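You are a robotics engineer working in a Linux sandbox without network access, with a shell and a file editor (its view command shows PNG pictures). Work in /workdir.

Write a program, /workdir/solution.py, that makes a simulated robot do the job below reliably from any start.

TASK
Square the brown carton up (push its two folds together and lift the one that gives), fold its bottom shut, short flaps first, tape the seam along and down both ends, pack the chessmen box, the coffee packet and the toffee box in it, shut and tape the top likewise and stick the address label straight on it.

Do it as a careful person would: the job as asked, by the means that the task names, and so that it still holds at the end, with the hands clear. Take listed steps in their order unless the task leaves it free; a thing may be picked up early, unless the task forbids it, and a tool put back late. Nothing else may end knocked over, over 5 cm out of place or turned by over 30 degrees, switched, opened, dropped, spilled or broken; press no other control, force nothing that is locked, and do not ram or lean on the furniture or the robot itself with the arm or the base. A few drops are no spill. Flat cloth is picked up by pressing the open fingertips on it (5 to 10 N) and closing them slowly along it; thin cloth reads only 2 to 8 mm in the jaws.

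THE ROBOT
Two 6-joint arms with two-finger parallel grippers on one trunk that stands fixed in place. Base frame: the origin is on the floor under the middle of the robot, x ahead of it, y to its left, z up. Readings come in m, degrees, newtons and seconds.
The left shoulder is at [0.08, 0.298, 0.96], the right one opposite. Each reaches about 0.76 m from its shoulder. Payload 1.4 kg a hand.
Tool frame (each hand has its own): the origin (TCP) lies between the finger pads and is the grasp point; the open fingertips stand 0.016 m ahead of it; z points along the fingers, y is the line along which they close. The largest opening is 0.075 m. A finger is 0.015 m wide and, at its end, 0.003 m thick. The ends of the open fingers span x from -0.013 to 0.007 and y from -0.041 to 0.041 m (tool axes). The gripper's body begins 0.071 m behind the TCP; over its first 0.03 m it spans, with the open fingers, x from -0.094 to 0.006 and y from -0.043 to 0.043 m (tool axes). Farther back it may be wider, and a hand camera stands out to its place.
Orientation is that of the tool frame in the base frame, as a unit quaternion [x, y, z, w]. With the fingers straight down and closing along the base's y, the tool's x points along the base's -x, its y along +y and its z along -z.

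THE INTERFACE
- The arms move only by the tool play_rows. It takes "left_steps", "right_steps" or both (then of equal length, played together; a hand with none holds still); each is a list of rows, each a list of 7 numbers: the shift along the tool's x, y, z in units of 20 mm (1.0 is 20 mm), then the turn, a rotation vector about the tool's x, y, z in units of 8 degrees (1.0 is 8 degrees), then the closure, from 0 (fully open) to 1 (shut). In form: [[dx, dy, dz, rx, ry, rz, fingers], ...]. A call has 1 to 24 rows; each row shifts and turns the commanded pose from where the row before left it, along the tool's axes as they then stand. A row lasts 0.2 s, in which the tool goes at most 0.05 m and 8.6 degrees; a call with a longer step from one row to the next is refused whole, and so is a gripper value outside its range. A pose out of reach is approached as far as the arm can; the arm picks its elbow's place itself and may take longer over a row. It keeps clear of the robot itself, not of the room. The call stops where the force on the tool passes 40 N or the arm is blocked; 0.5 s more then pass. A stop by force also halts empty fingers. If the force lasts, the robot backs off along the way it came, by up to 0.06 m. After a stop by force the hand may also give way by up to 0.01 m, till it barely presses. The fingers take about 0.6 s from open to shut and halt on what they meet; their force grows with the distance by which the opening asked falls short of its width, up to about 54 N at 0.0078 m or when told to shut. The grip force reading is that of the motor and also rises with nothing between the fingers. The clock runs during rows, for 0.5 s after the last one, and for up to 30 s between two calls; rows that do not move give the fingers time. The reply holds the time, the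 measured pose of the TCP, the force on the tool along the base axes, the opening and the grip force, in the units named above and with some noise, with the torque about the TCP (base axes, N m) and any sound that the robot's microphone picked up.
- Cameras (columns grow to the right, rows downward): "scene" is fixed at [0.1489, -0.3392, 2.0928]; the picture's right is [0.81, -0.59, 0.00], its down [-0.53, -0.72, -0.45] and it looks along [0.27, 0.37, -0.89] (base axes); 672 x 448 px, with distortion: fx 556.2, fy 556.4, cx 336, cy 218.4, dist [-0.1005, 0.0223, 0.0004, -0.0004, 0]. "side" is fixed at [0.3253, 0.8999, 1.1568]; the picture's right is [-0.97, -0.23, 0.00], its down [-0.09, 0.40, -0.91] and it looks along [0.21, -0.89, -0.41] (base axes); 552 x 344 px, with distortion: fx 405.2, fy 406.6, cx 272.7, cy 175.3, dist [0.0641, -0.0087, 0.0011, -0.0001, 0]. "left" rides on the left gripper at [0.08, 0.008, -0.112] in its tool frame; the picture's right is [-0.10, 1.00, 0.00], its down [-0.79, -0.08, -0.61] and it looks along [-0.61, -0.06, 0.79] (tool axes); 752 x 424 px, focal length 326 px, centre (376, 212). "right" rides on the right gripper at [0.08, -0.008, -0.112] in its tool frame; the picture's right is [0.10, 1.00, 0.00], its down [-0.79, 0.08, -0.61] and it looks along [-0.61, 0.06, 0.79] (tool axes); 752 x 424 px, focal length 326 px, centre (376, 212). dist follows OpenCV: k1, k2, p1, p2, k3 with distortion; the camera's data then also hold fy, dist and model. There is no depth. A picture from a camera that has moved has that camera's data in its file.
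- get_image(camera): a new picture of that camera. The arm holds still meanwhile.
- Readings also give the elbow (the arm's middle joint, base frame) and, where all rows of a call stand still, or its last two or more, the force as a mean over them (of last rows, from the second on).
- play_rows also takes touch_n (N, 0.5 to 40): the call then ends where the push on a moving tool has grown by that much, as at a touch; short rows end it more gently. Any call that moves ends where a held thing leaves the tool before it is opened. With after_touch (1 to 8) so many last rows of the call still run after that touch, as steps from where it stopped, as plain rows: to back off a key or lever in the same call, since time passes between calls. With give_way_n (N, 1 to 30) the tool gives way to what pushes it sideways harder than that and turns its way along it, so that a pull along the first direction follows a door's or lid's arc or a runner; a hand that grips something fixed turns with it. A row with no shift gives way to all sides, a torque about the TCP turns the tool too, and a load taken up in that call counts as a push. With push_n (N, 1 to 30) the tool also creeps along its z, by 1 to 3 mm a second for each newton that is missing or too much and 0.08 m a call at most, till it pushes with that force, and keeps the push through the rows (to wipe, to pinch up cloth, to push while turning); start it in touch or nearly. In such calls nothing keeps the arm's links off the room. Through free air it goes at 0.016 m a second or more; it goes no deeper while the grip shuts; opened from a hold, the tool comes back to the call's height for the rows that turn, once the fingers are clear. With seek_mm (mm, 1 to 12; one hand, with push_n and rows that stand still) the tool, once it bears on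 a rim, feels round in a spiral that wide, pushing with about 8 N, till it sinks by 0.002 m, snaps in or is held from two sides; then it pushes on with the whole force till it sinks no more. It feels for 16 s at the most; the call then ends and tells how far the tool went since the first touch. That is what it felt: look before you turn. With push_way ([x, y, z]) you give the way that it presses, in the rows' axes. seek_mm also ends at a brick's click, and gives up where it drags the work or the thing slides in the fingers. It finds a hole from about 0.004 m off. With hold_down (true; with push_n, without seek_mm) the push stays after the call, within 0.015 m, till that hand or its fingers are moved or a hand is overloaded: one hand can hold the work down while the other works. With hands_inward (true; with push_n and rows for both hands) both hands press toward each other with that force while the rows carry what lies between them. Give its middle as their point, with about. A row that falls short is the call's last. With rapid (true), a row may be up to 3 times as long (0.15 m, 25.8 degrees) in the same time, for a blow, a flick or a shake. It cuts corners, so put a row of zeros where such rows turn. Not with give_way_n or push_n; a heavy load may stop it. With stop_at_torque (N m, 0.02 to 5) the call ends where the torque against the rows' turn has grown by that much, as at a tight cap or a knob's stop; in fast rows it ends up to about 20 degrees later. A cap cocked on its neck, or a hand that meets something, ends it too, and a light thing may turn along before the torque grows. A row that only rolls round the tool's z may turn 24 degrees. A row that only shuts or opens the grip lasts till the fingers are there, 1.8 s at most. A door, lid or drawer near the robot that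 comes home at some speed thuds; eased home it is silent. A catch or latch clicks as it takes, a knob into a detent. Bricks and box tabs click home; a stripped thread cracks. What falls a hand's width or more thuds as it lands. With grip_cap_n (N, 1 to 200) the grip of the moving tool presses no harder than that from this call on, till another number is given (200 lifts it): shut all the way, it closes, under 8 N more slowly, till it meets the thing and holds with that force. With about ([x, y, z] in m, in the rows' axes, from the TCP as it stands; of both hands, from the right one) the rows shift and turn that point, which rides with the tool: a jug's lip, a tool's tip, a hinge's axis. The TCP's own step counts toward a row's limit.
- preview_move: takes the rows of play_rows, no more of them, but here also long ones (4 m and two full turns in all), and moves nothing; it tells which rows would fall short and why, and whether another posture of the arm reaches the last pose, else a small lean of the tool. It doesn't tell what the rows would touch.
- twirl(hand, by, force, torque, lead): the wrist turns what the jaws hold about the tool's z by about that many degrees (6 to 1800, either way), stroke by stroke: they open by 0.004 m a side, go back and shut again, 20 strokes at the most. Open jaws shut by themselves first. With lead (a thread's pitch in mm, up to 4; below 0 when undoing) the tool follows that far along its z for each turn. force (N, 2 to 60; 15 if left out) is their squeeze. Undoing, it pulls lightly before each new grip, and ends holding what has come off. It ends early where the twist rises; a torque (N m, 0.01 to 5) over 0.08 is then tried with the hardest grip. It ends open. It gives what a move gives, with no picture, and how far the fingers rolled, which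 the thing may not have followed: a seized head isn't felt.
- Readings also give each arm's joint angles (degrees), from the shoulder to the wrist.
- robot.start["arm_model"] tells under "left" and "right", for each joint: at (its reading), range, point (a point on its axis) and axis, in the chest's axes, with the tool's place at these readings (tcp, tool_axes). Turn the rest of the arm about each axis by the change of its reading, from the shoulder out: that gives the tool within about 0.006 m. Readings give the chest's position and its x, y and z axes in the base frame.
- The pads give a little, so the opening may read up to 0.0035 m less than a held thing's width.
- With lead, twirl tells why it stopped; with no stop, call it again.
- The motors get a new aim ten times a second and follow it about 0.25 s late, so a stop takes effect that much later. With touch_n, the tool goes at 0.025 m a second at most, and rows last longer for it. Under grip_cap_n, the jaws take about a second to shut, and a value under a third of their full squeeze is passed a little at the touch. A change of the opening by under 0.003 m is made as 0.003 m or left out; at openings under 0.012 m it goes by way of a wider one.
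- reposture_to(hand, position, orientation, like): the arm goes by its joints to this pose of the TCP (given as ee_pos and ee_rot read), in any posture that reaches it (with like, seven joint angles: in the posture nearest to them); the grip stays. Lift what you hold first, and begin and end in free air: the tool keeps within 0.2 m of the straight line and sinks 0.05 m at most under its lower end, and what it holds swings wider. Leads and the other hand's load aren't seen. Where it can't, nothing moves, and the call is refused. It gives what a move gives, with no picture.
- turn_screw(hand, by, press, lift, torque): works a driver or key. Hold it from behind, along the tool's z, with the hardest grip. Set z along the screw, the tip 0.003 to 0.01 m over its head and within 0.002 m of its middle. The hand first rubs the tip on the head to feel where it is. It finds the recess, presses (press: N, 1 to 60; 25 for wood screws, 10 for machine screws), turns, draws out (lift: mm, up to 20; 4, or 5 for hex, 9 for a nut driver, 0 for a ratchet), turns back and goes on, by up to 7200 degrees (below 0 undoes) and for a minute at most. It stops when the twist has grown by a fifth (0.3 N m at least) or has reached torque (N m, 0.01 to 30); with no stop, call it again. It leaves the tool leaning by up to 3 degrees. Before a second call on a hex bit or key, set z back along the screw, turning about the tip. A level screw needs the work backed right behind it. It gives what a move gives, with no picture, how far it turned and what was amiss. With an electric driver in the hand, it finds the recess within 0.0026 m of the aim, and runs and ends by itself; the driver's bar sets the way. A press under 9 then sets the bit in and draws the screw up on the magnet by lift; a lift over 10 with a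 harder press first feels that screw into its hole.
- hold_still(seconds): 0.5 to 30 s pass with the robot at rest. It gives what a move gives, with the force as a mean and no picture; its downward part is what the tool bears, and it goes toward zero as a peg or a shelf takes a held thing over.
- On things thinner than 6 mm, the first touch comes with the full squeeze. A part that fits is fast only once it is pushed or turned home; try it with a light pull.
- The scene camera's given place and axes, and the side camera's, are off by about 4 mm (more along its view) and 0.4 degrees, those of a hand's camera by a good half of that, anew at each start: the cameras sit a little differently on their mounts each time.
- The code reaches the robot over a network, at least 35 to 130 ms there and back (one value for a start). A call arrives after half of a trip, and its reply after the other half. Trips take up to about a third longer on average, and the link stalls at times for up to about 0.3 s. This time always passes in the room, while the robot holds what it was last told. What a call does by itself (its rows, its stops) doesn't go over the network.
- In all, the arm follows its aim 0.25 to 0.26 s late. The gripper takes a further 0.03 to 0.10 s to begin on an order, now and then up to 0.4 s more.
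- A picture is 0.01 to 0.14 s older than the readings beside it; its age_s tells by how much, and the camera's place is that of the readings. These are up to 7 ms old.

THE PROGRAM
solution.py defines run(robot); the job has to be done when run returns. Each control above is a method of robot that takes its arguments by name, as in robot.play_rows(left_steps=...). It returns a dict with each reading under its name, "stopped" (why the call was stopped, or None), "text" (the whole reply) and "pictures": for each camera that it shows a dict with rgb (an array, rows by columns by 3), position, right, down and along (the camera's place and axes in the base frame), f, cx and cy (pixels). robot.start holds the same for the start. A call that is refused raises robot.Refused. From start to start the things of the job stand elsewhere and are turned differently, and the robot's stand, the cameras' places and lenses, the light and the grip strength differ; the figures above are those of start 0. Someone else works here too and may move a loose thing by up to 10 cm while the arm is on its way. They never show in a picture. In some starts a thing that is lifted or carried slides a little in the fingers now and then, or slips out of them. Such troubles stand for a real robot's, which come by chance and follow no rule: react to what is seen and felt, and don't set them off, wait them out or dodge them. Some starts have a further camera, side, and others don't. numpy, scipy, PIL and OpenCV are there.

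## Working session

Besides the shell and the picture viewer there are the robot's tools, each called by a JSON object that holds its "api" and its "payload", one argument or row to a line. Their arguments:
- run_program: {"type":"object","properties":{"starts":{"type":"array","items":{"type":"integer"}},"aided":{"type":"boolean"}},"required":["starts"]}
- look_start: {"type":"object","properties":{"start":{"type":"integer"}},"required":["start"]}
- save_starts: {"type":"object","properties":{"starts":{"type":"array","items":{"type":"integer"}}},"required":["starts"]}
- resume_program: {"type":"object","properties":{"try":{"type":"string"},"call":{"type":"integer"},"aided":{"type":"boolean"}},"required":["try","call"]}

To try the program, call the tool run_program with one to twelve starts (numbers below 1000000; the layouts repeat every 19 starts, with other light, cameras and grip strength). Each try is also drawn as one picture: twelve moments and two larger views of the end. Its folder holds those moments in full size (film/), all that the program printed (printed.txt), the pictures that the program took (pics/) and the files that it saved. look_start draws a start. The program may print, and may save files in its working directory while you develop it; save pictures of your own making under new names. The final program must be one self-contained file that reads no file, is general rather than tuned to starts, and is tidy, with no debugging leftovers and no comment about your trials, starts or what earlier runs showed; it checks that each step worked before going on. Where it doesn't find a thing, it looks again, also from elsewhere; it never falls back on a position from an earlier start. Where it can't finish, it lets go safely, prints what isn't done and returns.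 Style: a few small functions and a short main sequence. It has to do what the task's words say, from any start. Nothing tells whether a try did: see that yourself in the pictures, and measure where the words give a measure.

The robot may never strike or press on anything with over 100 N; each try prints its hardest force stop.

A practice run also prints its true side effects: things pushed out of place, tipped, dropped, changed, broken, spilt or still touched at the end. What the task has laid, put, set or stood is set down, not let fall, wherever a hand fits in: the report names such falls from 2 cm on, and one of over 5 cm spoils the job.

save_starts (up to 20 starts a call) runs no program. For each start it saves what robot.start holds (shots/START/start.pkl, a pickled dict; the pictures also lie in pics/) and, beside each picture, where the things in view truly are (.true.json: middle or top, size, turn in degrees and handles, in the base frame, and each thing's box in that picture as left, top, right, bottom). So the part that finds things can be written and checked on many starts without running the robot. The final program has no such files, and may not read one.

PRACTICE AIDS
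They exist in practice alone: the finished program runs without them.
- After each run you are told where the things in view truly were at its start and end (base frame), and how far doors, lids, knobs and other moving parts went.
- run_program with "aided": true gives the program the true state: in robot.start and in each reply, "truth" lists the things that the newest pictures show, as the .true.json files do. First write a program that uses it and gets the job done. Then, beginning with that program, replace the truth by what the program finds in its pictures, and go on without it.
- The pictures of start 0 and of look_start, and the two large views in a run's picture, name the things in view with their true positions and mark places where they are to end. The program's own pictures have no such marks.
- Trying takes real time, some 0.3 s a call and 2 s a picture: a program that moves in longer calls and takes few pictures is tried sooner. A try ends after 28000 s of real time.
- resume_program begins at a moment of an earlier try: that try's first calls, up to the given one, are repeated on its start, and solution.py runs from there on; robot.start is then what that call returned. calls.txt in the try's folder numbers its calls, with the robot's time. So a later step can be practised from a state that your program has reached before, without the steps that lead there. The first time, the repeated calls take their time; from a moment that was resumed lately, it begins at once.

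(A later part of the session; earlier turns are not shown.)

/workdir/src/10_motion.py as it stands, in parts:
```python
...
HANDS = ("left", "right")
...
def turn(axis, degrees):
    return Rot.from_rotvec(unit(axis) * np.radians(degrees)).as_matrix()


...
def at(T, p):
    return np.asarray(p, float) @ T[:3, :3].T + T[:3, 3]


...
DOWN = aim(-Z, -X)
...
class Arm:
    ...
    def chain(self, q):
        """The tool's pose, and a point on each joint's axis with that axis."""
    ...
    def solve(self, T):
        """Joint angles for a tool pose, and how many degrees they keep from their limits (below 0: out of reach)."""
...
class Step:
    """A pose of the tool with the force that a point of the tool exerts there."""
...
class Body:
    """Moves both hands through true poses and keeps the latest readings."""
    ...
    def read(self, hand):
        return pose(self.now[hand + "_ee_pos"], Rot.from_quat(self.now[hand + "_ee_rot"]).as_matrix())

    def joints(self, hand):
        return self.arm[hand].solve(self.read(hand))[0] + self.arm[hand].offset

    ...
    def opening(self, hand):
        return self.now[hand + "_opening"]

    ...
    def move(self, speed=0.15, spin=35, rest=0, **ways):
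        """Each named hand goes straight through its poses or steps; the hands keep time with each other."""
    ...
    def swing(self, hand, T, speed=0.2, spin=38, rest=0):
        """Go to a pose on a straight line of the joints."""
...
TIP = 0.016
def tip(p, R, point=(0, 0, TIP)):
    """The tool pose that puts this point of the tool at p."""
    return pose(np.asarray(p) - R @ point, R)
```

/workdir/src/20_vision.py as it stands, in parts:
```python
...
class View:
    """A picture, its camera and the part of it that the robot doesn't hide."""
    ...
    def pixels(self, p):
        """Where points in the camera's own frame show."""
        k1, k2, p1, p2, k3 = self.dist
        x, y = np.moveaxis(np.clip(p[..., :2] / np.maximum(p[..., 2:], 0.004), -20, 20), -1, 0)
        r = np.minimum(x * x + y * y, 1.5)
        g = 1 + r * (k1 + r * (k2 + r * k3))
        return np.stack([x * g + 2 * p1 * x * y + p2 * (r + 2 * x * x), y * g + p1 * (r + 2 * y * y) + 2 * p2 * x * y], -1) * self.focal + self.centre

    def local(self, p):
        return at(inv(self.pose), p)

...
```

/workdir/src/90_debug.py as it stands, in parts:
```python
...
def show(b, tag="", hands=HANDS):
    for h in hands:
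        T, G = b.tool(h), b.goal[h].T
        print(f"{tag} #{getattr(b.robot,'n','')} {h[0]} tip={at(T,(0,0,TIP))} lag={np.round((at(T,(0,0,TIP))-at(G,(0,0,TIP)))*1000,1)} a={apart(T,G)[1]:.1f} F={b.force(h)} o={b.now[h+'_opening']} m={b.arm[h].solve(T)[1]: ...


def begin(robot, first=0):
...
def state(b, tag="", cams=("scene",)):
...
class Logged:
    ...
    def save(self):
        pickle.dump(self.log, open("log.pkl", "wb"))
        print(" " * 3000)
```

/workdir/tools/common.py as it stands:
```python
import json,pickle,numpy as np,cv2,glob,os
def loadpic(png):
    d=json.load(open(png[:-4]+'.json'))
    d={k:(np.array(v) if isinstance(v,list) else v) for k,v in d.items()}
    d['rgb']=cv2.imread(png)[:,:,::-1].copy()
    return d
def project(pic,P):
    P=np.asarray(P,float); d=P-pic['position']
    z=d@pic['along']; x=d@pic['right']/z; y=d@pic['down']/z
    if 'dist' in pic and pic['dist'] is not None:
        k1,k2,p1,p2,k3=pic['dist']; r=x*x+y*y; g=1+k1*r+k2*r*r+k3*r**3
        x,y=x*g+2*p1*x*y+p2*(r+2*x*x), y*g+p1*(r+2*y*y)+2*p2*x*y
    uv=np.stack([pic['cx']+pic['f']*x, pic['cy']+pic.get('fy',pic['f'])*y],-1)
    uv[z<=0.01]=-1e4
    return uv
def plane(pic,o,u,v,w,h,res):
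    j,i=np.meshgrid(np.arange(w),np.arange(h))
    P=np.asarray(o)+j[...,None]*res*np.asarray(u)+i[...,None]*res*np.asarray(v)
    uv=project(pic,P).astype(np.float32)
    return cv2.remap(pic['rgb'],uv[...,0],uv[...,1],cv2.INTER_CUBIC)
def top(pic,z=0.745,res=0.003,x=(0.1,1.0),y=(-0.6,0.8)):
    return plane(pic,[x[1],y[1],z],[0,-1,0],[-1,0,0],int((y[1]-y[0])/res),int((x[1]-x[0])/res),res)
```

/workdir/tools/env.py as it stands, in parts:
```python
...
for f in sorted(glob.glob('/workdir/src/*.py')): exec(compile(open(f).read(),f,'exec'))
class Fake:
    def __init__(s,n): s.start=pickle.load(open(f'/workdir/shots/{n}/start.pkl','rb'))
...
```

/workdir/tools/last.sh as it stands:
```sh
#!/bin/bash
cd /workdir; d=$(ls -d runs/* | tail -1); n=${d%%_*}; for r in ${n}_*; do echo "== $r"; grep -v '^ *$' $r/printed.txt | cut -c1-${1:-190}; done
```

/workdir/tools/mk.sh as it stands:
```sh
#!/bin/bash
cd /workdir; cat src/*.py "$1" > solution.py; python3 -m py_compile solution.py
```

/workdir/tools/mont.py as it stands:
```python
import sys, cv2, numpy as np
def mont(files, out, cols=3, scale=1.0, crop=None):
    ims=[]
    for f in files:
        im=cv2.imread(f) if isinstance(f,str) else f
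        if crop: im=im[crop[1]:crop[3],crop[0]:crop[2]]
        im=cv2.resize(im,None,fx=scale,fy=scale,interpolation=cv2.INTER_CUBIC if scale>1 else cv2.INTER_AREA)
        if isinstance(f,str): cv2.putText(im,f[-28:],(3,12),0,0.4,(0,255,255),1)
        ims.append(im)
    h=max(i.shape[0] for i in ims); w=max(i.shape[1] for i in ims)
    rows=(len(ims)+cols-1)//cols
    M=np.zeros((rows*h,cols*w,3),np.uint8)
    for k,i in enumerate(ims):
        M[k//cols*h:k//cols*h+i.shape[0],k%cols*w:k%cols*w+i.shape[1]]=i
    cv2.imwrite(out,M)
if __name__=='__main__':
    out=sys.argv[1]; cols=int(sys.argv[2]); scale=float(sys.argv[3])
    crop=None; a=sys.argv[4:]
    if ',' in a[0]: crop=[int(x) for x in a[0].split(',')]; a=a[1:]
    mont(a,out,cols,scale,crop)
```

```bash
cd /workdir; ls runs/013_start16/pics runs/013_start16/film; python3 tools/mont.py v/a.png 2 1.0 runs/013_start16/pics/*_side.png runs/013_start16/pics/*_scene.png runs/012_start16/pics/*_side.png
```

```text
runs/013_start16/film:
00_0s.png
01_5s.png
02_18s.png
03_23s.png
04_28s.png
05_43s.png
06_56s.png
07_69s.png
08_72s.png
09_78s.png
10_99s.png
11_99s.png

runs/013_start16/pics:
047_side.json
047_side.png
048_scene.json
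048_scene.png
058_left.json
058_left.png
059_right.json
059_right.png
```

View /workdir/v/a.png

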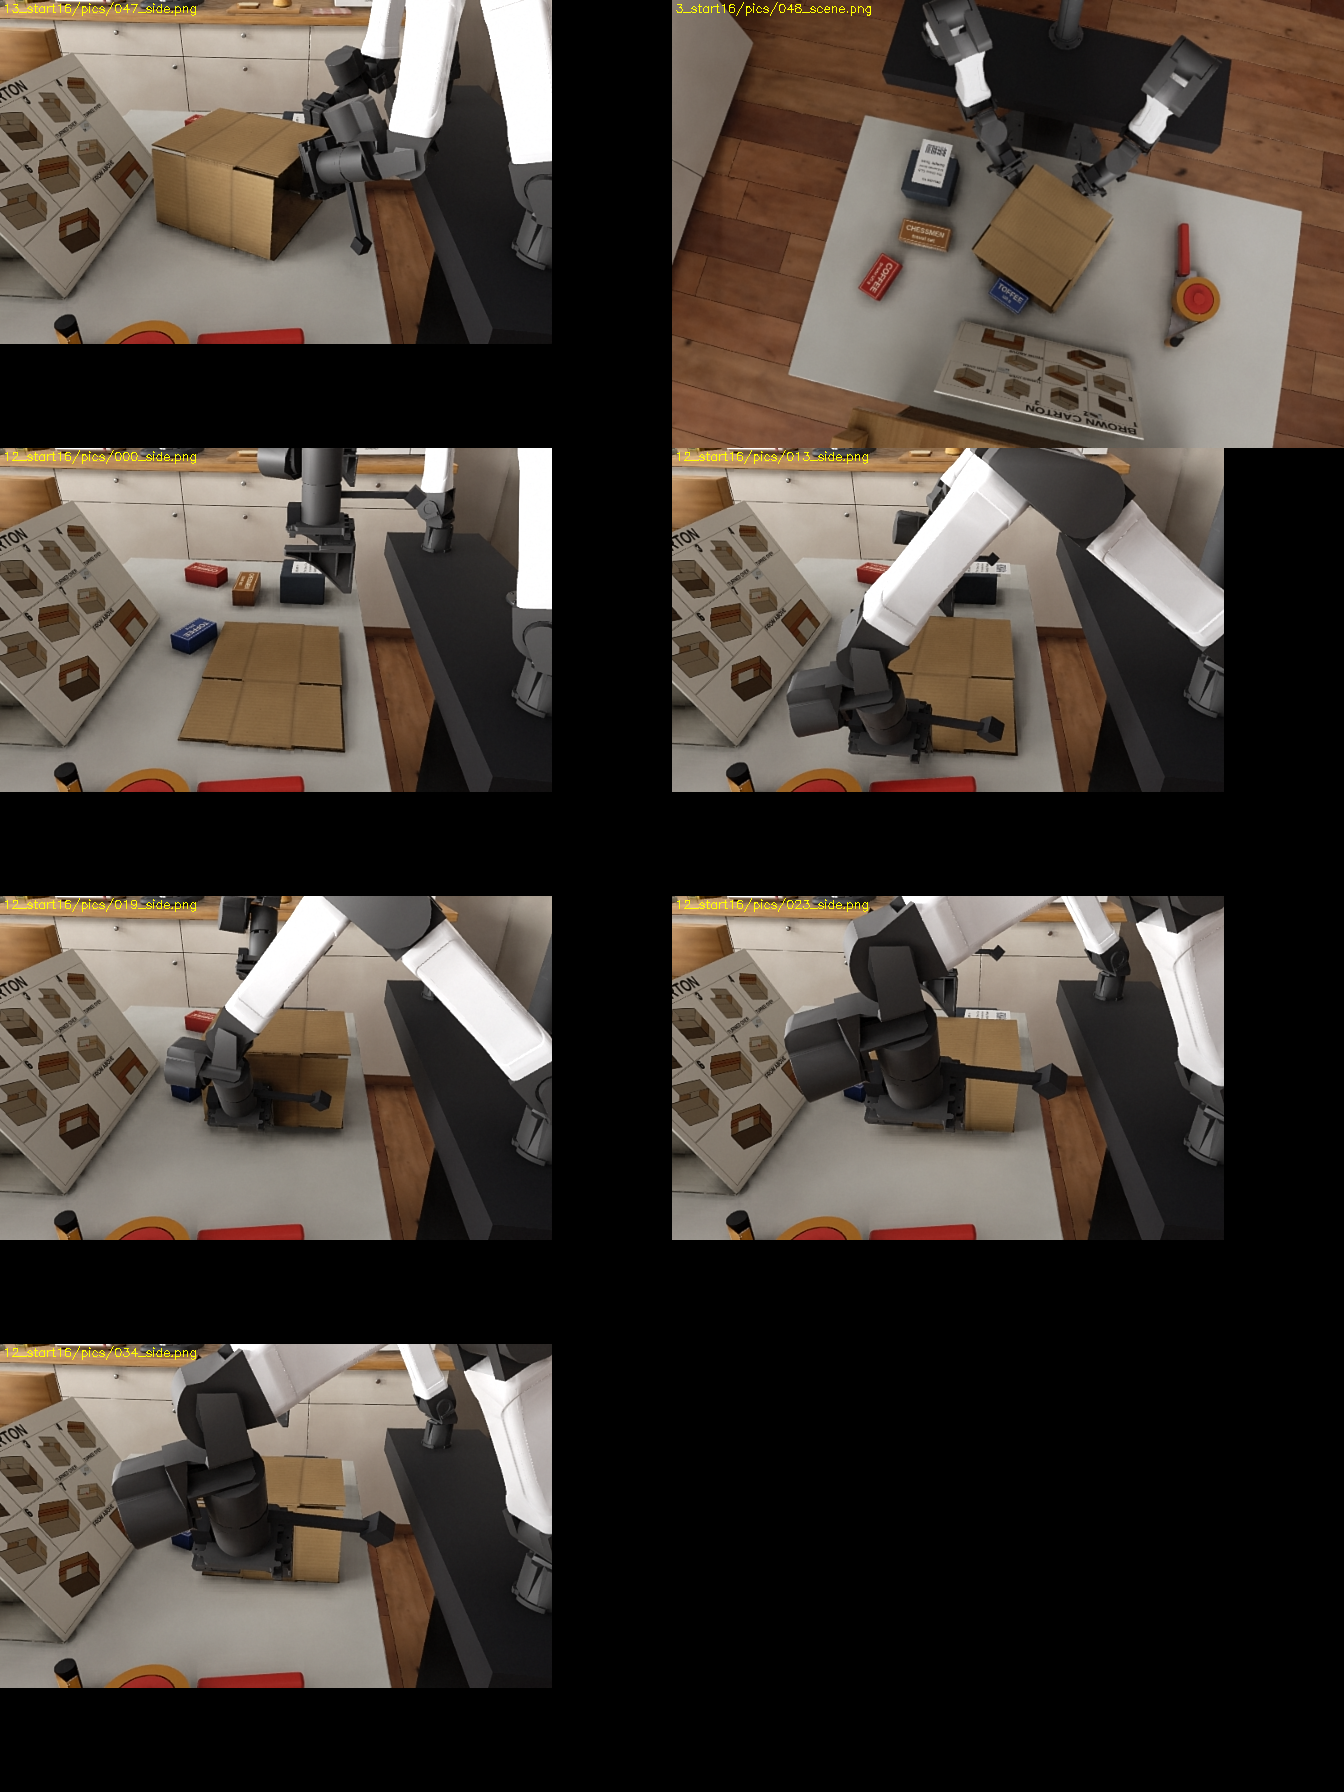

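```bash
cd /workdir; cat > /tmp/a.py <<'E'
exec(open('/workdir/tools/env.py').read())
b=Body(Fake(16)); print(b.arm['left'].range.T, b.arm['right'].range.T)
for cx,cy,cz in ((0.428,0.031,0.88),(0.35,0.031,0.88),(0.5,0.031,0.88),(0.428,0.15,0.88)):
  for tilt in (45,60,70):
    for roll in (-90,0,90):
        out=[]
        for phi in (150,135,120,90,60,30,0,-15,-30,-45):
            m=[]
            for h,s in (('left',1),('right',-1)):
                R=turn(Y,-phi)@turn(X,-s*tilt)@DOWN@turn(Z,s*roll)
                m.append(b.arm[h].solve(tip((cx,cy+s*0.1135,cz),R))[1])
            out.append(round(min(m)))
        print((cx,cy),tilt,roll,out, np.round(R[:,0],1))
E
python3 /tmp/a.py
```

```text
[[-148.  -88.    2.  -88.    2. -118.]
 [ 173.  118.  175.   88.  178.  118.]] [[-148.  -88.    2.  -88.    2. -118.]
 [ 173.  118.  175.   88.  178.  118.]]
(0.428, 0.031) 45 -90 [-76, -69, -58, -21, 21, 17, 16, 16, 5, -14] [0.5 0.7 0.5]
(0.428, 0.031) 45 0 [-85, -77, -66, -17, 27, 45, 37, 16, -6, -35] [-0.7  0.   0.7]
(0.428, 0.031) 45 90 [-75, -72, -67, -37, 16, 41, 41, 19, -4, -38] [-0.5 -0.7 -0.5]
(0.428, 0.031) 60 -90 [-74, -64, -50, -11, 22, 18, 16, 17, 10, -6] [0.6 0.5 0.6]
(0.428, 0.031) 60 0 [-84, -73, -58, -9, 28, 28, 28, 20, 1, -18] [-0.7  0.   0.7]
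(0.428, 0.031) 60 90 [-76, -70, -63, -30, 20, 30, 28, 23, 2, -20] [-0.6 -0.5 -0.6]
(0.428, 0.031) 70 -90 [-74, -62, -47, -4, 14, 16, 14, 14, 12, -2] [0.7 0.3 0.7]
(0.428, 0.031) 70 0 [-84, -71, -54, -4, 16, 17, 18, 17, 3, -12] [-0.7  0.   0.7]
(0.428, 0.031) 70 90 [-77, -70, -59, -23, 18, 18, 18, 18, 4, -16] [-0.7 -0.3 -0.7]
(0.35, 0.031) 45 -90 [-95, -88, -80, -46, 8, 13, 12, 13, 15, 2] [0.5 0.7 0.5]
(0.35, 0.031) 45 0 [-103, -98, -91, -43, 10, 35, 43, 29, 12, -4] [-0.7  0.   0.7]
(0.35, 0.031) 45 90 [-91, -90, -88, -71, -1, 24, 44, 30, 12, -7] [-0.5 -0.7 -0.5]
(0.35, 0.031) 60 -90 [-94, -84, -71, -30, 14, 16, 13, 14, 15, 8] [0.6 0.5 0.6]
(0.35, 0.031) 60 0 [-103, -95, -82, -28, 16, 28, 28, 27, 17, 2] [-0.7  0.   0.7]
(0.35, 0.031) 60 90 [-93, -89, -84, -60, 2, 22, 28, 27, 16, -1] [-0.6 -0.5 -0.6]
(0.35, 0.031) 70 -90 [-94, -83, -68, -21, 13, 14, 11, 10, 11, 10] [0.7 0.3 0.7]
(0.35, 0.031) 70 0 [-105, -94, -77, -20, 15, 17, 18, 17, 15, 5] [-0.7  0.   0.7]
(0.35, 0.031) 70 90 [-95, -89, -81, -48, 6, 18, 18, 18, 15, 1] [-0.7 -0.3 -0.7]
(0.5, 0.031) 45 -90 [-60, -52, -41, -6, 22, 18, 18, 10, -18, -38] [0.5 0.7 0.5]
(0.5, 0.031) 45 0 [-69, -61, -48, -3, 45, 45, 23, -12, -58, -101] [-0.7  0.   0.7]
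(0.5, 0.031) 45 90 [-60, -57, -50, -18, 32, 38, 31, 2, -43, -101] [-0.5 -0.7 -0.5]
(0.5, 0.031) 60 -90 [-57, -47, -34, 3, 23, 20, 18, 14, -7, -31] [0.6 0.5 0.6]
(0.5, 0.031) 60 0 [-67, -56, -41, 4, 28, 28, 25, -2, -34, -66] [-0.7  0.   0.7]
(0.5, 0.031) 60 90 [-60, -55, -46, -12, 31, 30, 28, 8, -25, -62] [-0.6 -0.5 -0.6]
(0.5, 0.031) 70 -90 [-56, -44, -30, 9, 15, 16, 16, 14, -3, -20] [0.7 0.3 0.7]
(0.5, 0.031) 70 0 [-67, -54, -37, 9, 16, 17, 18, 0, -24, -44] [-0.7  0.   0.7]
(0.5, 0.031) 70 90 [-60, -53, -42, -7, 18, 18, 18, 9, -22, -40] [-0.7 -0.3 -0.7]
(0.428, 0.15) 45 -90 [-88, -81, -70, -15, 12, 0, -6, -7, -11, -28] [0.5 0.7 0.5]
(0.428, 0.15) 45 0 [-100, -93, -80, -13, 28, 37, 17, -2, -25, -42] [-0.7  0.   0.7]
(0.428, 0.15) 45 90 [-90, -87, -80, -37, 14, 12, 15, 1, -20, -47] [-0.5 -0.7 -0.5]
(0.428, 0.15) 60 -90 [-89, -95, -81, -5, 12, -2, -12, -16, -18, -24] [0.6 0.5 0.6]
(0.428, 0.15) 60 0 [-75, -80, -94, -4, 13, 24, 6, -9, -25, -45] [-0.7  0.   0.7]
(0.428, 0.15) 60 90 [-83, -99, -93, -24, -15, -10, 0, -6, -23, -45] [-0.6 -0.5 -0.6]
(0.428, 0.15) 70 -90 [-80, -82, -82, -35, 9, -6, -22, -30, -38, -46] [0.7 0.3 0.7]
(0.428, 0.15) 70 0 [-63, -65, -66, -62, 9, 12, -7, -17, -28, -40] [-0.7  0.   0.7]
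(0.428, 0.15) 70 90 [-69, -66, -62, -17, -60, -35, -16, -15, -27, -42] [-0.7 -0.3 -0.7]
```

```bash
cd /workdir; cat > exp/e4.py <<'E'
S=dict(left=1,right=-1)
def run(robot):
    b=begin(robot,28)
    b.closure.update(left=1,right=1)
    def G(h,c,u,out=0,F=0):
        s=S[h]
        R=turn(Y,-(55-45*u))@turn(X,-s*60)@DOWN@turn(Z,-s*52*(u-0.5))
        return Step(tip(np.array(c)+s*(0.1135+out)*Y,R),-s*F*Y)
    def both(f,**k): return b.move(left=f('left'),right=f('right'),**k)
    c0=np.array([0.428,0.031,0.8185]); c1=np.array([0.40,0.031,0.8657])
    for h in HANDS: b.swing(h,G(h,c0+0.06*Z,0,0.06).T)
    both(lambda h:[G(h,c0,0,0.02)]); both(lambda h:[G(h,c0,0,-0.002),G(h,c0,0,0,7)],speed=0.03); show(b,'sq'); state(b,'',())
    for us in ((0.1,0.25,0.5),(0.75,0.9,1)):
        both(lambda h:[G(h,c0+(c1-c0)*u*[1,1,0]+Z*(0.0785*np.cos(u*np.pi/2)+0.1257*np.sin(u*np.pi/2)-0.0785+0.02),u,0,7) for u in us],speed=0.08); show(b,'turn'); state(b,'',())
    both(lambda h:[G(h,c1,1,0,7),G(h,c1,1,0,0),G(h,c1,1,0.03)],speed=0.04); T=state(b,'',('side','scene'))
    print({n[13:]:t['centre'] for n,t in T.items() if 'carton' in n})
    c=(np.array(T['brown carton left wall']['centre'])+T['brown carton right wall']['centre'])/2
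    def P(h,a,r=0.045):
        s=S[h]
        hinge=c+[0,s*0.11,0.047]; k,n=np.cos(np.radians(a)),np.sin(np.radians(a))
        d=np.array([0,-s*n,k]); out=np.array([0,s*k,n])
        return tip(hinge+r*d+0.005*out,turn(Y,-15)@turn(X,-s*np.interp(a,(0,90,135),(50,40,22)))@DOWN)
    for h in HANDS: print([round(b.arm[h].solve(P(h,a))[1]) for a in (-20,0,45,90,135)])
    both(lambda h:P(h,-25)); show(b,'ready')
    def go(a0,a1):
        A=np.linspace(a0,a1,8); both(lambda h:[P(h,a) for a in A],speed=0.08); state(b,f'at {a1}',())
    for top in (45,90,110,135):
        go(-10,top); show(b,top)
        if top==90: state(b,'',('side','scene'))
        go(top,-10)
    b.now=b.robot.hold_still(seconds=10); state(b,'',('left','right'))
    b.robot.save()
E
tools/mk.sh exp/e4.py
```

```text
(no output)
```

{"api": "resume_program", "payload": {
  "try": "012_start16",
  "call": 28,
  "aided": true
}}

```text
start 16: the program ran to its end; ended at 107 s after 23 calls; force stops 2, the hardest at 51 N; side effects: none; picture: runs/014_start16/film.png
truly, at the start (base frame, m): brown carton middle [0.425, 0.19, 0.742], turned -90.0 degrees; chessmen box middle [0.528, -0.234, 0.761], turned 90.0 degrees; brown carton inside top [0.38, 0.19, 0.818], turned -90.0 degrees; coffee packet middle [0.655, -0.317, 0.76], turned -19.0 degrees; toffee box middle [0.601, 0.009, 0.757], turned 64.0 degrees; address label middle [0.355, -0.255, 0.815], turned -90.0 degrees; brown carton front bottom flap middle [0.336, 0.19, 0.742], turned to 0.0 degrees (shut 90.0, open 0.0); brown carton back bottom flap middle [0.336, 0.04, 0.751], turned to 0.0 degrees (shut 90.0, open 0.0); brown carton left bottom flap middle [0.34, 0.225, 0.748], turned to 0.0 degrees (shut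 90.0, open 0.0); brown carton right bottom flap middle [0.34, 0.005, 0.744], turned to -0.0 degrees (shut 90.0, open 0.0); brown carton back wall middle [0.425, 0.04, 0.751], turned to 178.0 degrees (shut 90.0, open 0.0); brown carton left wall middle [0.425, 0.225, 0.748], turned to 2.0 degrees (shut 90.0, open 0.0); brown carton right wall middle [0.425, 0.005, 0.744], turned to 2.0 degrees (shut 90.0, open 0.0); brown carton front top flap middle [0.514, 0.19, 0.742], turned to 0.0 degrees (shut 90.0, open 0.0); brown carton back top flap middle [0.514, 0.04, 0.751], turned to 0.0 degrees (shut 90.0, open 0.0); brown carton left top flap middle [0.51, 0.225, 0.748], turned to 0.0 degrees (shut 90.0, open 0.0)
truly, at the end (base frame, m): brown carton middle [0.439, 0.099, 0.742], turned -93.0 degrees; chessmen box middle [0.528, -0.234, 0.761], turned 90.0 degrees; brown carton inside top [0.395, 0.101, 0.818], turned -93.0 degrees; coffee packet middle [0.655, -0.317, 0.76], turned -19.0 degrees; toffee box middle [0.604, 0.01, 0.757], turned 66.0 degrees; address label middle [0.355, -0.255, 0.815], turned -90.0 degrees; brown carton left wall middle [0.442, 0.17, 0.808], turned to 57.3 degrees (shut 90.0, open 0.0); brown carton back wall middle [0.436, 0.018, 0.872], turned to 122.7 degrees (shut 90.0, open 0.0); brown carton left bottom flap middle [0.358, 0.174, 0.808], turned to -0.0 degrees (shut 90.0, open 0.0); brown carton back bottom flap middle [0.347, 0.023, 0.872], turned to 0.0 degrees (shut 90.0, open 0.0); brown carton right wall middle [0.432, -0.053, 0.806], turned to 57.3 degrees (shut 90.0, open 0.0); brown carton left top flap middle [0.527, 0.166, 0.808], turned to 1.0 degrees (shut 90.0, open 0.0); brown carton back top flap middle [0.524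, 0.014, 0.872], turned to 0.1 degrees (shut 90.0, open 0.0); brown carton right bottom flap middle [0.347, -0.049, 0.806], turned to -0.0 degrees (shut 90.0, open 0.0); brown carton right top flap middle [0.517, -0.056, 0.806], turned to -0.0 degrees (shut 90.0, open 0.0); label feeder middle [0.381, -0.255, 0.777], turned -90.0 degrees
truly, parts that move: brown carton front bottom flap turns from 90 (shut) to 0 (open) degrees: 0 at the start, 0 to 0 on the way, 0 at the end; brown carton back bottom flap turns from 90 (shut) to 0 (open) degrees: 0 at the start, 0 to 0 on the way, 0 at the end; brown carton left bottom flap turns from 90 (shut) to 0 (open) degrees: 0 at the start, 0 to 0 on the way, -0 at the end; brown carton right bottom flap turns from 90 (shut) to 0 (open) degrees: -0 at the start, -0 to -0 on the way, -0 at the end; brown carton back wall turns from 90 (shut) to 0 (open) degrees: 178 at the start, 89.2 to 178 on the way, 122.7 at the end; brown carton left wall turns from 90 (shut) to 0 (open) degrees: 2 at the start, 2 to 90.8 on the way, 57.3 at the end; brown carton right wall turns from 90 (shut) to 0 (open) degrees: 2 at the start, 2 to 90.8 on the way, 57.3 at the end; brown carton front top flap turns from 90 (shut) to 0 (open) degrees: 0 at the start, 0 to 0 on the way, 0 at the end
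```

```bash
/workdir/tools/last.sh 400
```

```text
== runs/014_start16
   STOP stopped in row 3 (right hand): the force on the tool passed its limit at 51 N (the readings are from after the stop); the commande
   STOP stopped in row 4 (right hand): the force on the tool passed its limit at 45 N (the readings are from after the stop); the commande
sq #32 l tip=[0.4269 0.1839 0.8527] lag=[0. 0. 0.] a=0.0 F=[ 0.1  0.  -1.6] o=0.0 m=26
sq #32 r tip=[ 0.4465 -0.1397  0.863 ] lag=[0. 0. 0.] a=0.0 F=[ 0.  -2.5  5.3] o=0.0 m=33
 t=66 C=[0.428, 0.031, 0.742] y=-90.0 t=0 bbf=0 fbf=0 lbf=-0 rbf=-0 btf=0 ltf=1 rtf=0 bw=90 lw=90 rw=90
turn #33 l tip=[0.4081 0.1362 0.9116] lag=[-5.9 -8.3  7.2] a=3.1 F=[ 1.1  0.2 -0.1] o=0.0 m=28
turn #33 r tip=[ 0.4018 -0.0729  0.9135] lag=[-12.2   9.6   9.1] a=4.3 F=[ 4.7 -0.1 -1.2] o=0.0 m=34
 t=69 C=[0.429, 0.011, 0.742] y=-93.0 t=0 bbf=0 fbf=-0 lbf=-0 rbf=-0 btf=0 ltf=1 rtf=0 bw=89 lw=91 rw=91
turn #34 l tip=[0.3978 0.1373 0.8952] lag=[-2.2 -7.2  9.5] a=2.8 F=[-1.3  0.2  0.8] o=0.0 m=28
turn #34 r tip=[ 0.3913 -0.0745  0.8967] lag=[-8.7  8.  11. ] a=3.9 F=[3.9 0.2 0.9] o=0.0 m=30
 t=71 C=[0.429, 0.011, 0.742] y=-93.0 t=0 bbf=0 fbf=0 lbf=-0 rbf=-0 btf=0 ltf=1 rtf=0 bw=90 lw=90 rw=90
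 t=74 C=[0.429, 0.011, 0.742] y=-93.0 t=0 bbf=0 fbf=0 lbf=-0 rbf=-0 btf=0 ltf=1 rtf=0 bw=100 lw=80 rw=80
{'': [0.429, 0.011, 0.742], 'right wall': [0.422, -0.114, 0.817], 'right bottom flap': [0.337, -0.109, 0.817], 'left wall': [0.434, 0.11, 0.818], 'left bottom flap': [0.349, 0.114, 0.818], 'back wall': [0.427, -0.015, 0.893], 'back bottom flap': [0.339, -0.011, 0.893], 'right top flap': [0.507, -0.118, 0.817], 'left top flap': [0.519, 0.105, 0.818], 'back top flap': [0.516, -0.02, 0.893], 'front b
[43, 44, 51, 58, 60]
[43, 43, 51, 58, 61]
ready #38 l tip=[0.4278 0.1307 0.9036] lag=[-0.2 -0.9  0.4] a=0.6 F=[ 0.  -1.2 -2.6] o=0.0 m=42
ready #38 r tip=[ 0.4216 -0.134   0.904 ] lag=[-6.4  1.5  0.8] a=1.4 F=[-2.4  0.4 -2.5] o=0.0 m=41
at 45 t=78 C=[0.436, 0.014, 0.742] y=-90.0 t=0 bbf=0 fbf=0 lbf=-0 rbf=-0 btf=0 ftf=0 ltf=1 rtf=0 bw=107 lw=73 rw=73
45 #39 l tip=[0.4278 0.0792 0.9016] lag=[-0.2 -0.5  1.8] a=0.4 F=[0.5 0.4 2.4] o=0.0 m=51
45 #39 r tip=[ 0.4209 -0.0824  0.9013] lag=[-7.1  1.3  1.4] a=1.5 F=[2.6 0.6 1.3] o=0.0 m=50
at -10 t=80 C=[0.436, 0.014, 0.742] y=-90.0 t=0 bbf=0 fbf=0 lbf=-0 rbf=-0 btf=0 ltf=1 rtf=0 bw=107 lw=73 rw=73
at 90 t=82 C=[0.436, 0.037, 0.742] y=-91.0 t=0 bbf=0 fbf=0 lbf=-0 rbf=-0 btf=0 ftf=0 ltf=1 rtf=0 bw=122 lw=58 rw=58
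90 #41 l tip=[0.4286 0.0591 0.8765] lag=[ 0.6 -3.9  7. ] a=1.9 F=[-0.9 -0.3  4.9] o=0.0 m=56
90 #41 r tip=[ 0.4195 -0.065   0.8738] lag=[-8.5  2.   4.3] a=1.7 F=[ 0.3 -0.5  2.8] o=0.0 m=56
 t=82 C=[0.436, 0.037, 0.742] y=-91.0 t=0 bbf=0 fbf=0 lbf=-0 rbf=-0 btf=0 ftf=0 ltf=1 rtf=0 bw=122 lw=58 rw=58
at -10 t=84 C=[0.436, 0.037, 0.742] y=-91.0 t=0 bbf=0 fbf=0 lbf=-0 rbf=-0 btf=0 ltf=1 rtf=0 bw=121 lw=59 rw=59
at 110 t=87 C=[0.437, 0.056, 0.742] y=-92.0 t=0 bbf=0 fbf=0 lbf=-0 rbf=-0 btf=0 ltf=1 rtf=0 bw=133 lw=47 rw=47
110 #45 l tip=[0.4286 0.0607 0.8584] lag=[ 0.6 -3.3  4.6] a=1.5 F=[-5.5  1.4  2.9] o=0.0 m=64
110 #45 r tip=[ 0.4203 -0.0656  0.8564] lag=[-7.7  2.4  2.6] a=1.6 F=[-1.8 -1.   2.1] o=0.0 m=64
at -10 t=89 C=[0.437, 0.056, 0.742] y=-92.0 t=0 bbf=0 lbf=-0 rbf=-0 btf=0 ltf=1 rtf=-0 bw=121 lw=59 rw=59
at 135 t=92 C=[0.439, 0.099, 0.742] y=-93.0 t=0 bbf=0 fbf=0 lbf=-0 rbf=-0 btf=0 ltf=1 rtf=-0 bw=142 lw=38 rw=38
135 #47 l tip=[0.429  0.0687 0.8404] lag=[ 1.  -4.   4.2] a=1.6 F=[-6.   2.   1.3] o=0.0 m=61
135 #47 r tip=[ 0.4215 -0.0736  0.8379] lag=[-6.5  3.   1.7] a=1.5 F=[-4.7 -3.5 -0.2] o=0.0 m=61
at -10 t=96 C=[0.439, 0.099, 0.742] y=-93.0 t=0 bbf=0 lbf=-0 rbf=-0 btf=0 ltf=1 rtf=-0 bw=123 lw=57 rw=57
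 t=106 C=[0.439, 0.099, 0.742] y=-93.0 t=0 bbf=0 lbf=-0 rbf=-0 btf=0 ltf=1 rtf=-0 bw=123 lw=57 rw=57
```

```bash
cd /workdir; cat > src/15_room.py <<'E'


def hand_balls():
    """Balls (x, y, z, radius, finger's side) that fill the gripper, in its tool frame."""
    balls = [(x, y, -0.084, 0.015, 0) for x in np.linspace(-0.082, -0.006, 5) for y in np.linspace(-0.031, 0.031, 4)]
    balls += [(-0.044, 0, z, 0.03, 0) for z in (-0.115, -0.14, -0.166)]
    balls += [(x, 0, -0.122, 0.007, 0) for x in (0, 0.02, 0.04, 0.06)] + [(0.088, 0, -0.122, 0.024, 0)]
    for depth in (0.002, 0.012, 0.024, 0.036, 0.048, 0.06, 0.074):
        r, back = 0.0015 + 0.12 * depth, -0.001 - 0.7 * depth - 5.5 * depth ** 2
        balls += [(x, side * r, TIP - depth, r, side) for side in (-1, 1) for x in np.linspace(0.007 - r, back, 2 + int(depth / 0.015))]
    return np.array(balls)


HAND = hand_balls()


def balls(arm, q, gap):
    """Centres and radii of balls that fill the hand, wrist and forearm."""
    T, points, axes = arm.chain(q)
    elbow, wrist, centre = points[2:5]
    behind = -arm.side * axes[4]
    links = [centre + 0.07 * behind, (centre + wrist) / 2 + 0.055 * behind, *np.linspace(wrist, elbow, 7)]
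    return np.vstack([at(T, HAND[:, :3] + np.outer(HAND[:, 4], gap / 2 * Y)), links]), np.r_[HAND[:, 3], [0.037] * len(links)]
E
cat > /tmp/a.py <<'E'
exec(open('/workdir/tools/env.py').read())
b=begin(Fake(16)); ims=[]
for run in ('012','013'):
    L=pickle.load(open(f'runs/{run}_start16/log.pkl','rb'))
    files=[f for f in sorted(glob.glob(f'runs/{run}_start16/pics/*.png')) if '/000_' not in f]; k=0
    for r in L:
        if r['name']!='get_image': b.now=r; continue
        f=files[k]; k+=1
        if 'side' not in f: continue
        v=View(loadpic(f)); im=cv2.resize(cv2.imread(f),None,fx=2,fy=2,interpolation=cv2.INTER_CUBIC); im=(255*(im/255)**0.6).astype(np.uint8)
        for h in HANDS:
            P,R=balls(b.arm[h],b.joints(h),b.opening(h))
            for p,rr in zip(v.local(P),R): cv2.circle(im,tuple((v.pixels(p)*2).astype(int)),int(2*rr*v.focal[0]/p[2]),(0,255,0),1)
        ims.append(im[150:688,300:1000])
mont([ims[0],ims[3]],'v/a.png',2,1.0,None)
E
python3 /tmp/a.py
```

```text
Traceback (most recent call last):
  File "/tmp/a.py", line 2, in <module>
    b=begin(Fake(16)); ims=[]
  File "/workdir/src/90_debug.py", line 13, in begin
    robot = Logged(robot, first)
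  File "/workdir/src/90_debug.py", line 53, in __init__
    self.robot, self.start, self.Refused, self.n, self.log, self.body = robot, robot.start, robot.Refused, first, [], None
                                                                                            ^^^^^^^^^^^^^
AttributeError: 'Fake' object has no attribute 'Refused'
```

View /workdir/v/a.png

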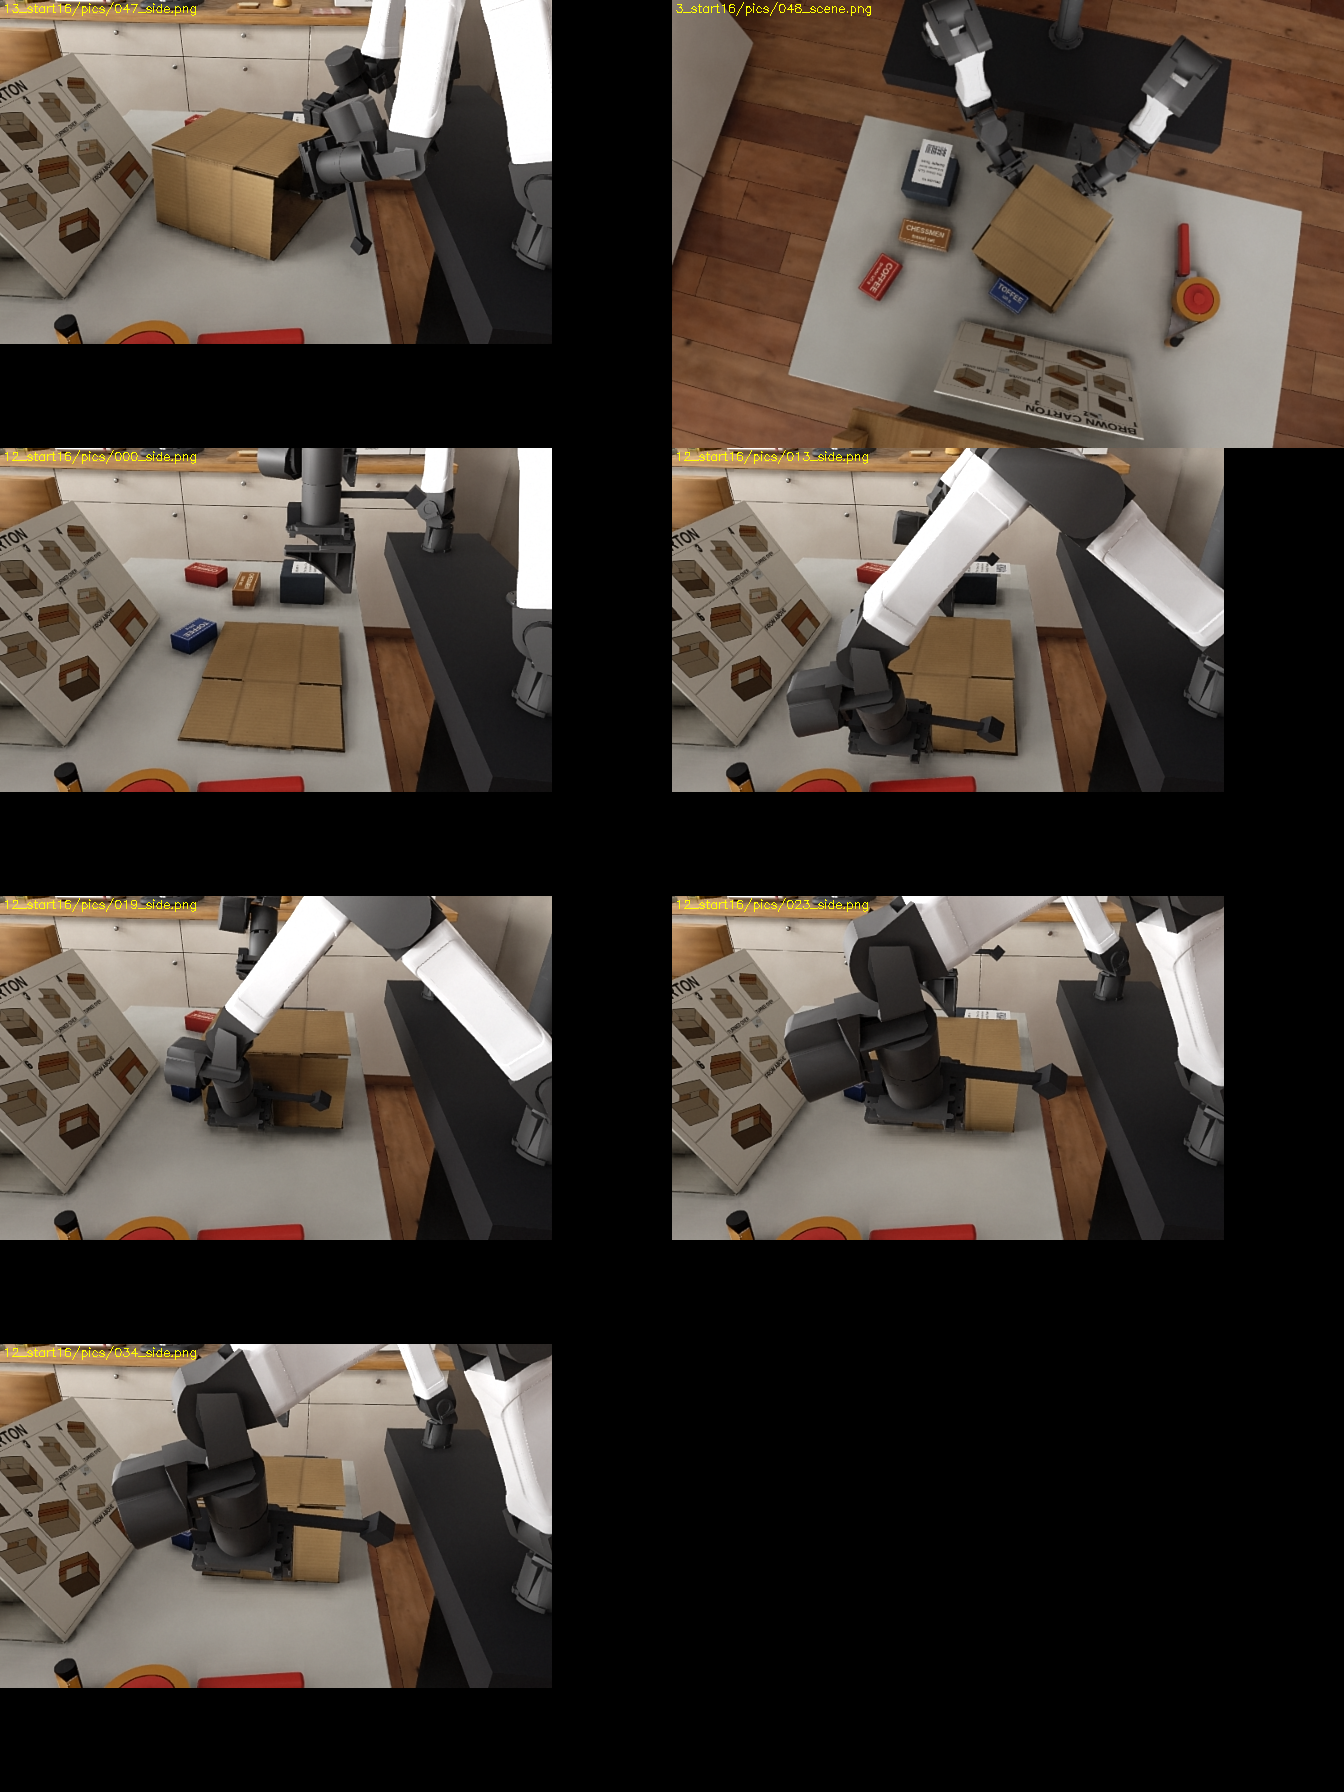

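```bash
cd /workdir; rm v/a.png; sed -i 's/^class Fake:/class Fake:\n    Refused=ValueError/' tools/env.py; python3 /tmp/a.py
```

```text
(no output)
```

View /workdir/v/a.png

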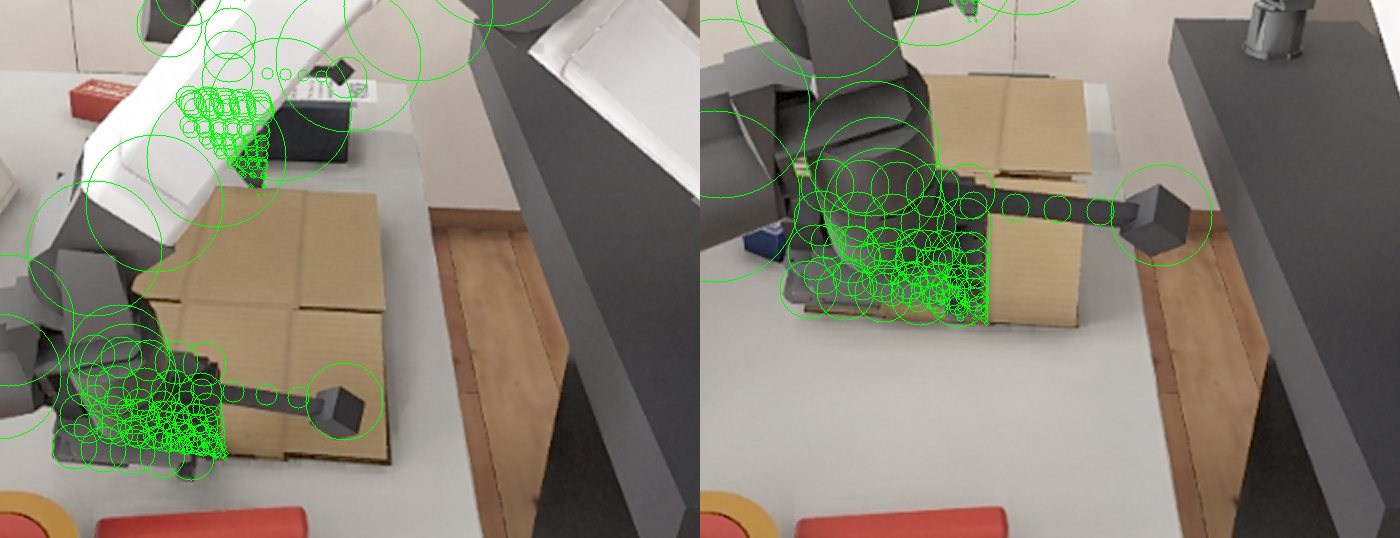

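```bash
cd /workdir; python3 - <<'E'
import pickle
L=pickle.load(open('runs/012_start16/log.pkl','rb'))
T={}
for r in L[:16]:
    for t in r.get('truth') or []: T[t['name']]=t
for n in T:
    if 'flap' not in n or 'left bottom' in n: print({k:v for k,v in T[n].items() if k!='box'})
E
```

```text
{'name': 'brown carton', 'centre': [0.423, 0.03, 0.751], 'size': [0.22, 0.101, 0.004], 'yaw': -90.0, 'tilt': 2, 'foot_top_z': [0.745, 0.757]}
{'name': 'chessmen box', 'centre': [0.528, -0.234, 0.761], 'size': [0.125, 0.055, 0.042], 'yaw': 90.0, 'tilt': 0, 'foot_top_z': [0.74, 0.782]}
{'name': 'brown carton inside', 'top': [0.378, 0.026, 0.828], 'size': [0.208, 0.138], 'yaw': -90.0}
{'name': 'coffee packet', 'centre': [0.655, -0.317, 0.76], 'size': [0.105, 0.056, 0.04], 'yaw': -19.0, 'tilt': 0, 'foot_top_z': [0.74, 0.78]}
{'name': 'toffee box', 'centre': [0.601, 0.009, 0.757], 'size': [0.09, 0.05, 0.034], 'yaw': 64.0, 'tilt': 0, 'foot_top_z': [0.74, 0.774]}
{'name': 'address label', 'centre': [0.355, -0.255, 0.815], 'size': [0.076, 0.114, 0.0], 'yaw': -90.0, 'tilt': 0, 'foot_top_z': [0.814, 0.816]}
{'name': 'brown carton left wall', 'centre': [0.422, 0.15, 0.831], 'moves': 'turns', 'axis': [-1.0, -0.01, 0.0], 'pivot': [0.422, 0.156, 0.906], 'now': 98.5, 'shut_open': [90.0, 0.0]}
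{'name': 'brown carton left bottom flap', 'centre': [0.337, 0.149, 0.831], 'handles': [[0.307, 0.152, 0.855]], 'moves': 'turns', 'axis': [0.0, 0.11, 0.99], 'pivot': [0.375, 0.149, 0.831], 'now': 0.0, 'shut_open': [90.0, 0.0]}
{'name': 'red tape gun', 'centre': [0.504, 0.439, 0.769], 'size': [0.307, 0.125, 0.058], 'yaw': 10.0, 'tilt': 0, 'foot_top_z': [0.74, 0.798], 'handles': [[0.415, 0.406, 0.769]]}
{'name': 'brown carton back wall', 'centre': [0.423, 0.046, 0.904], 'moves': 'turns', 'axis': [-1.0, -0.01, 0.0], 'pivot': [0.423, -0.063, 0.898], 'now': 81.5, 'shut_open': [90.0, 0.0]}
{'name': 'label feeder', 'centre': [0.381, -0.255, 0.777], 'size': [0.12, 0.118, 0.075], 'yaw': -90.0, 'tilt': 0, 'foot_top_z': [0.74, 0.815]}
{'name': 'brown carton right wall', 'centre': [0.424, -0.074, 0.824], 'moves': 'turns', 'axis': [-1.0, -0.01, 0.0], 'pivot': [0.424, -0.08, 0.749], 'now': 98.5, 'shut_open': [90.0, 0.0]}
```

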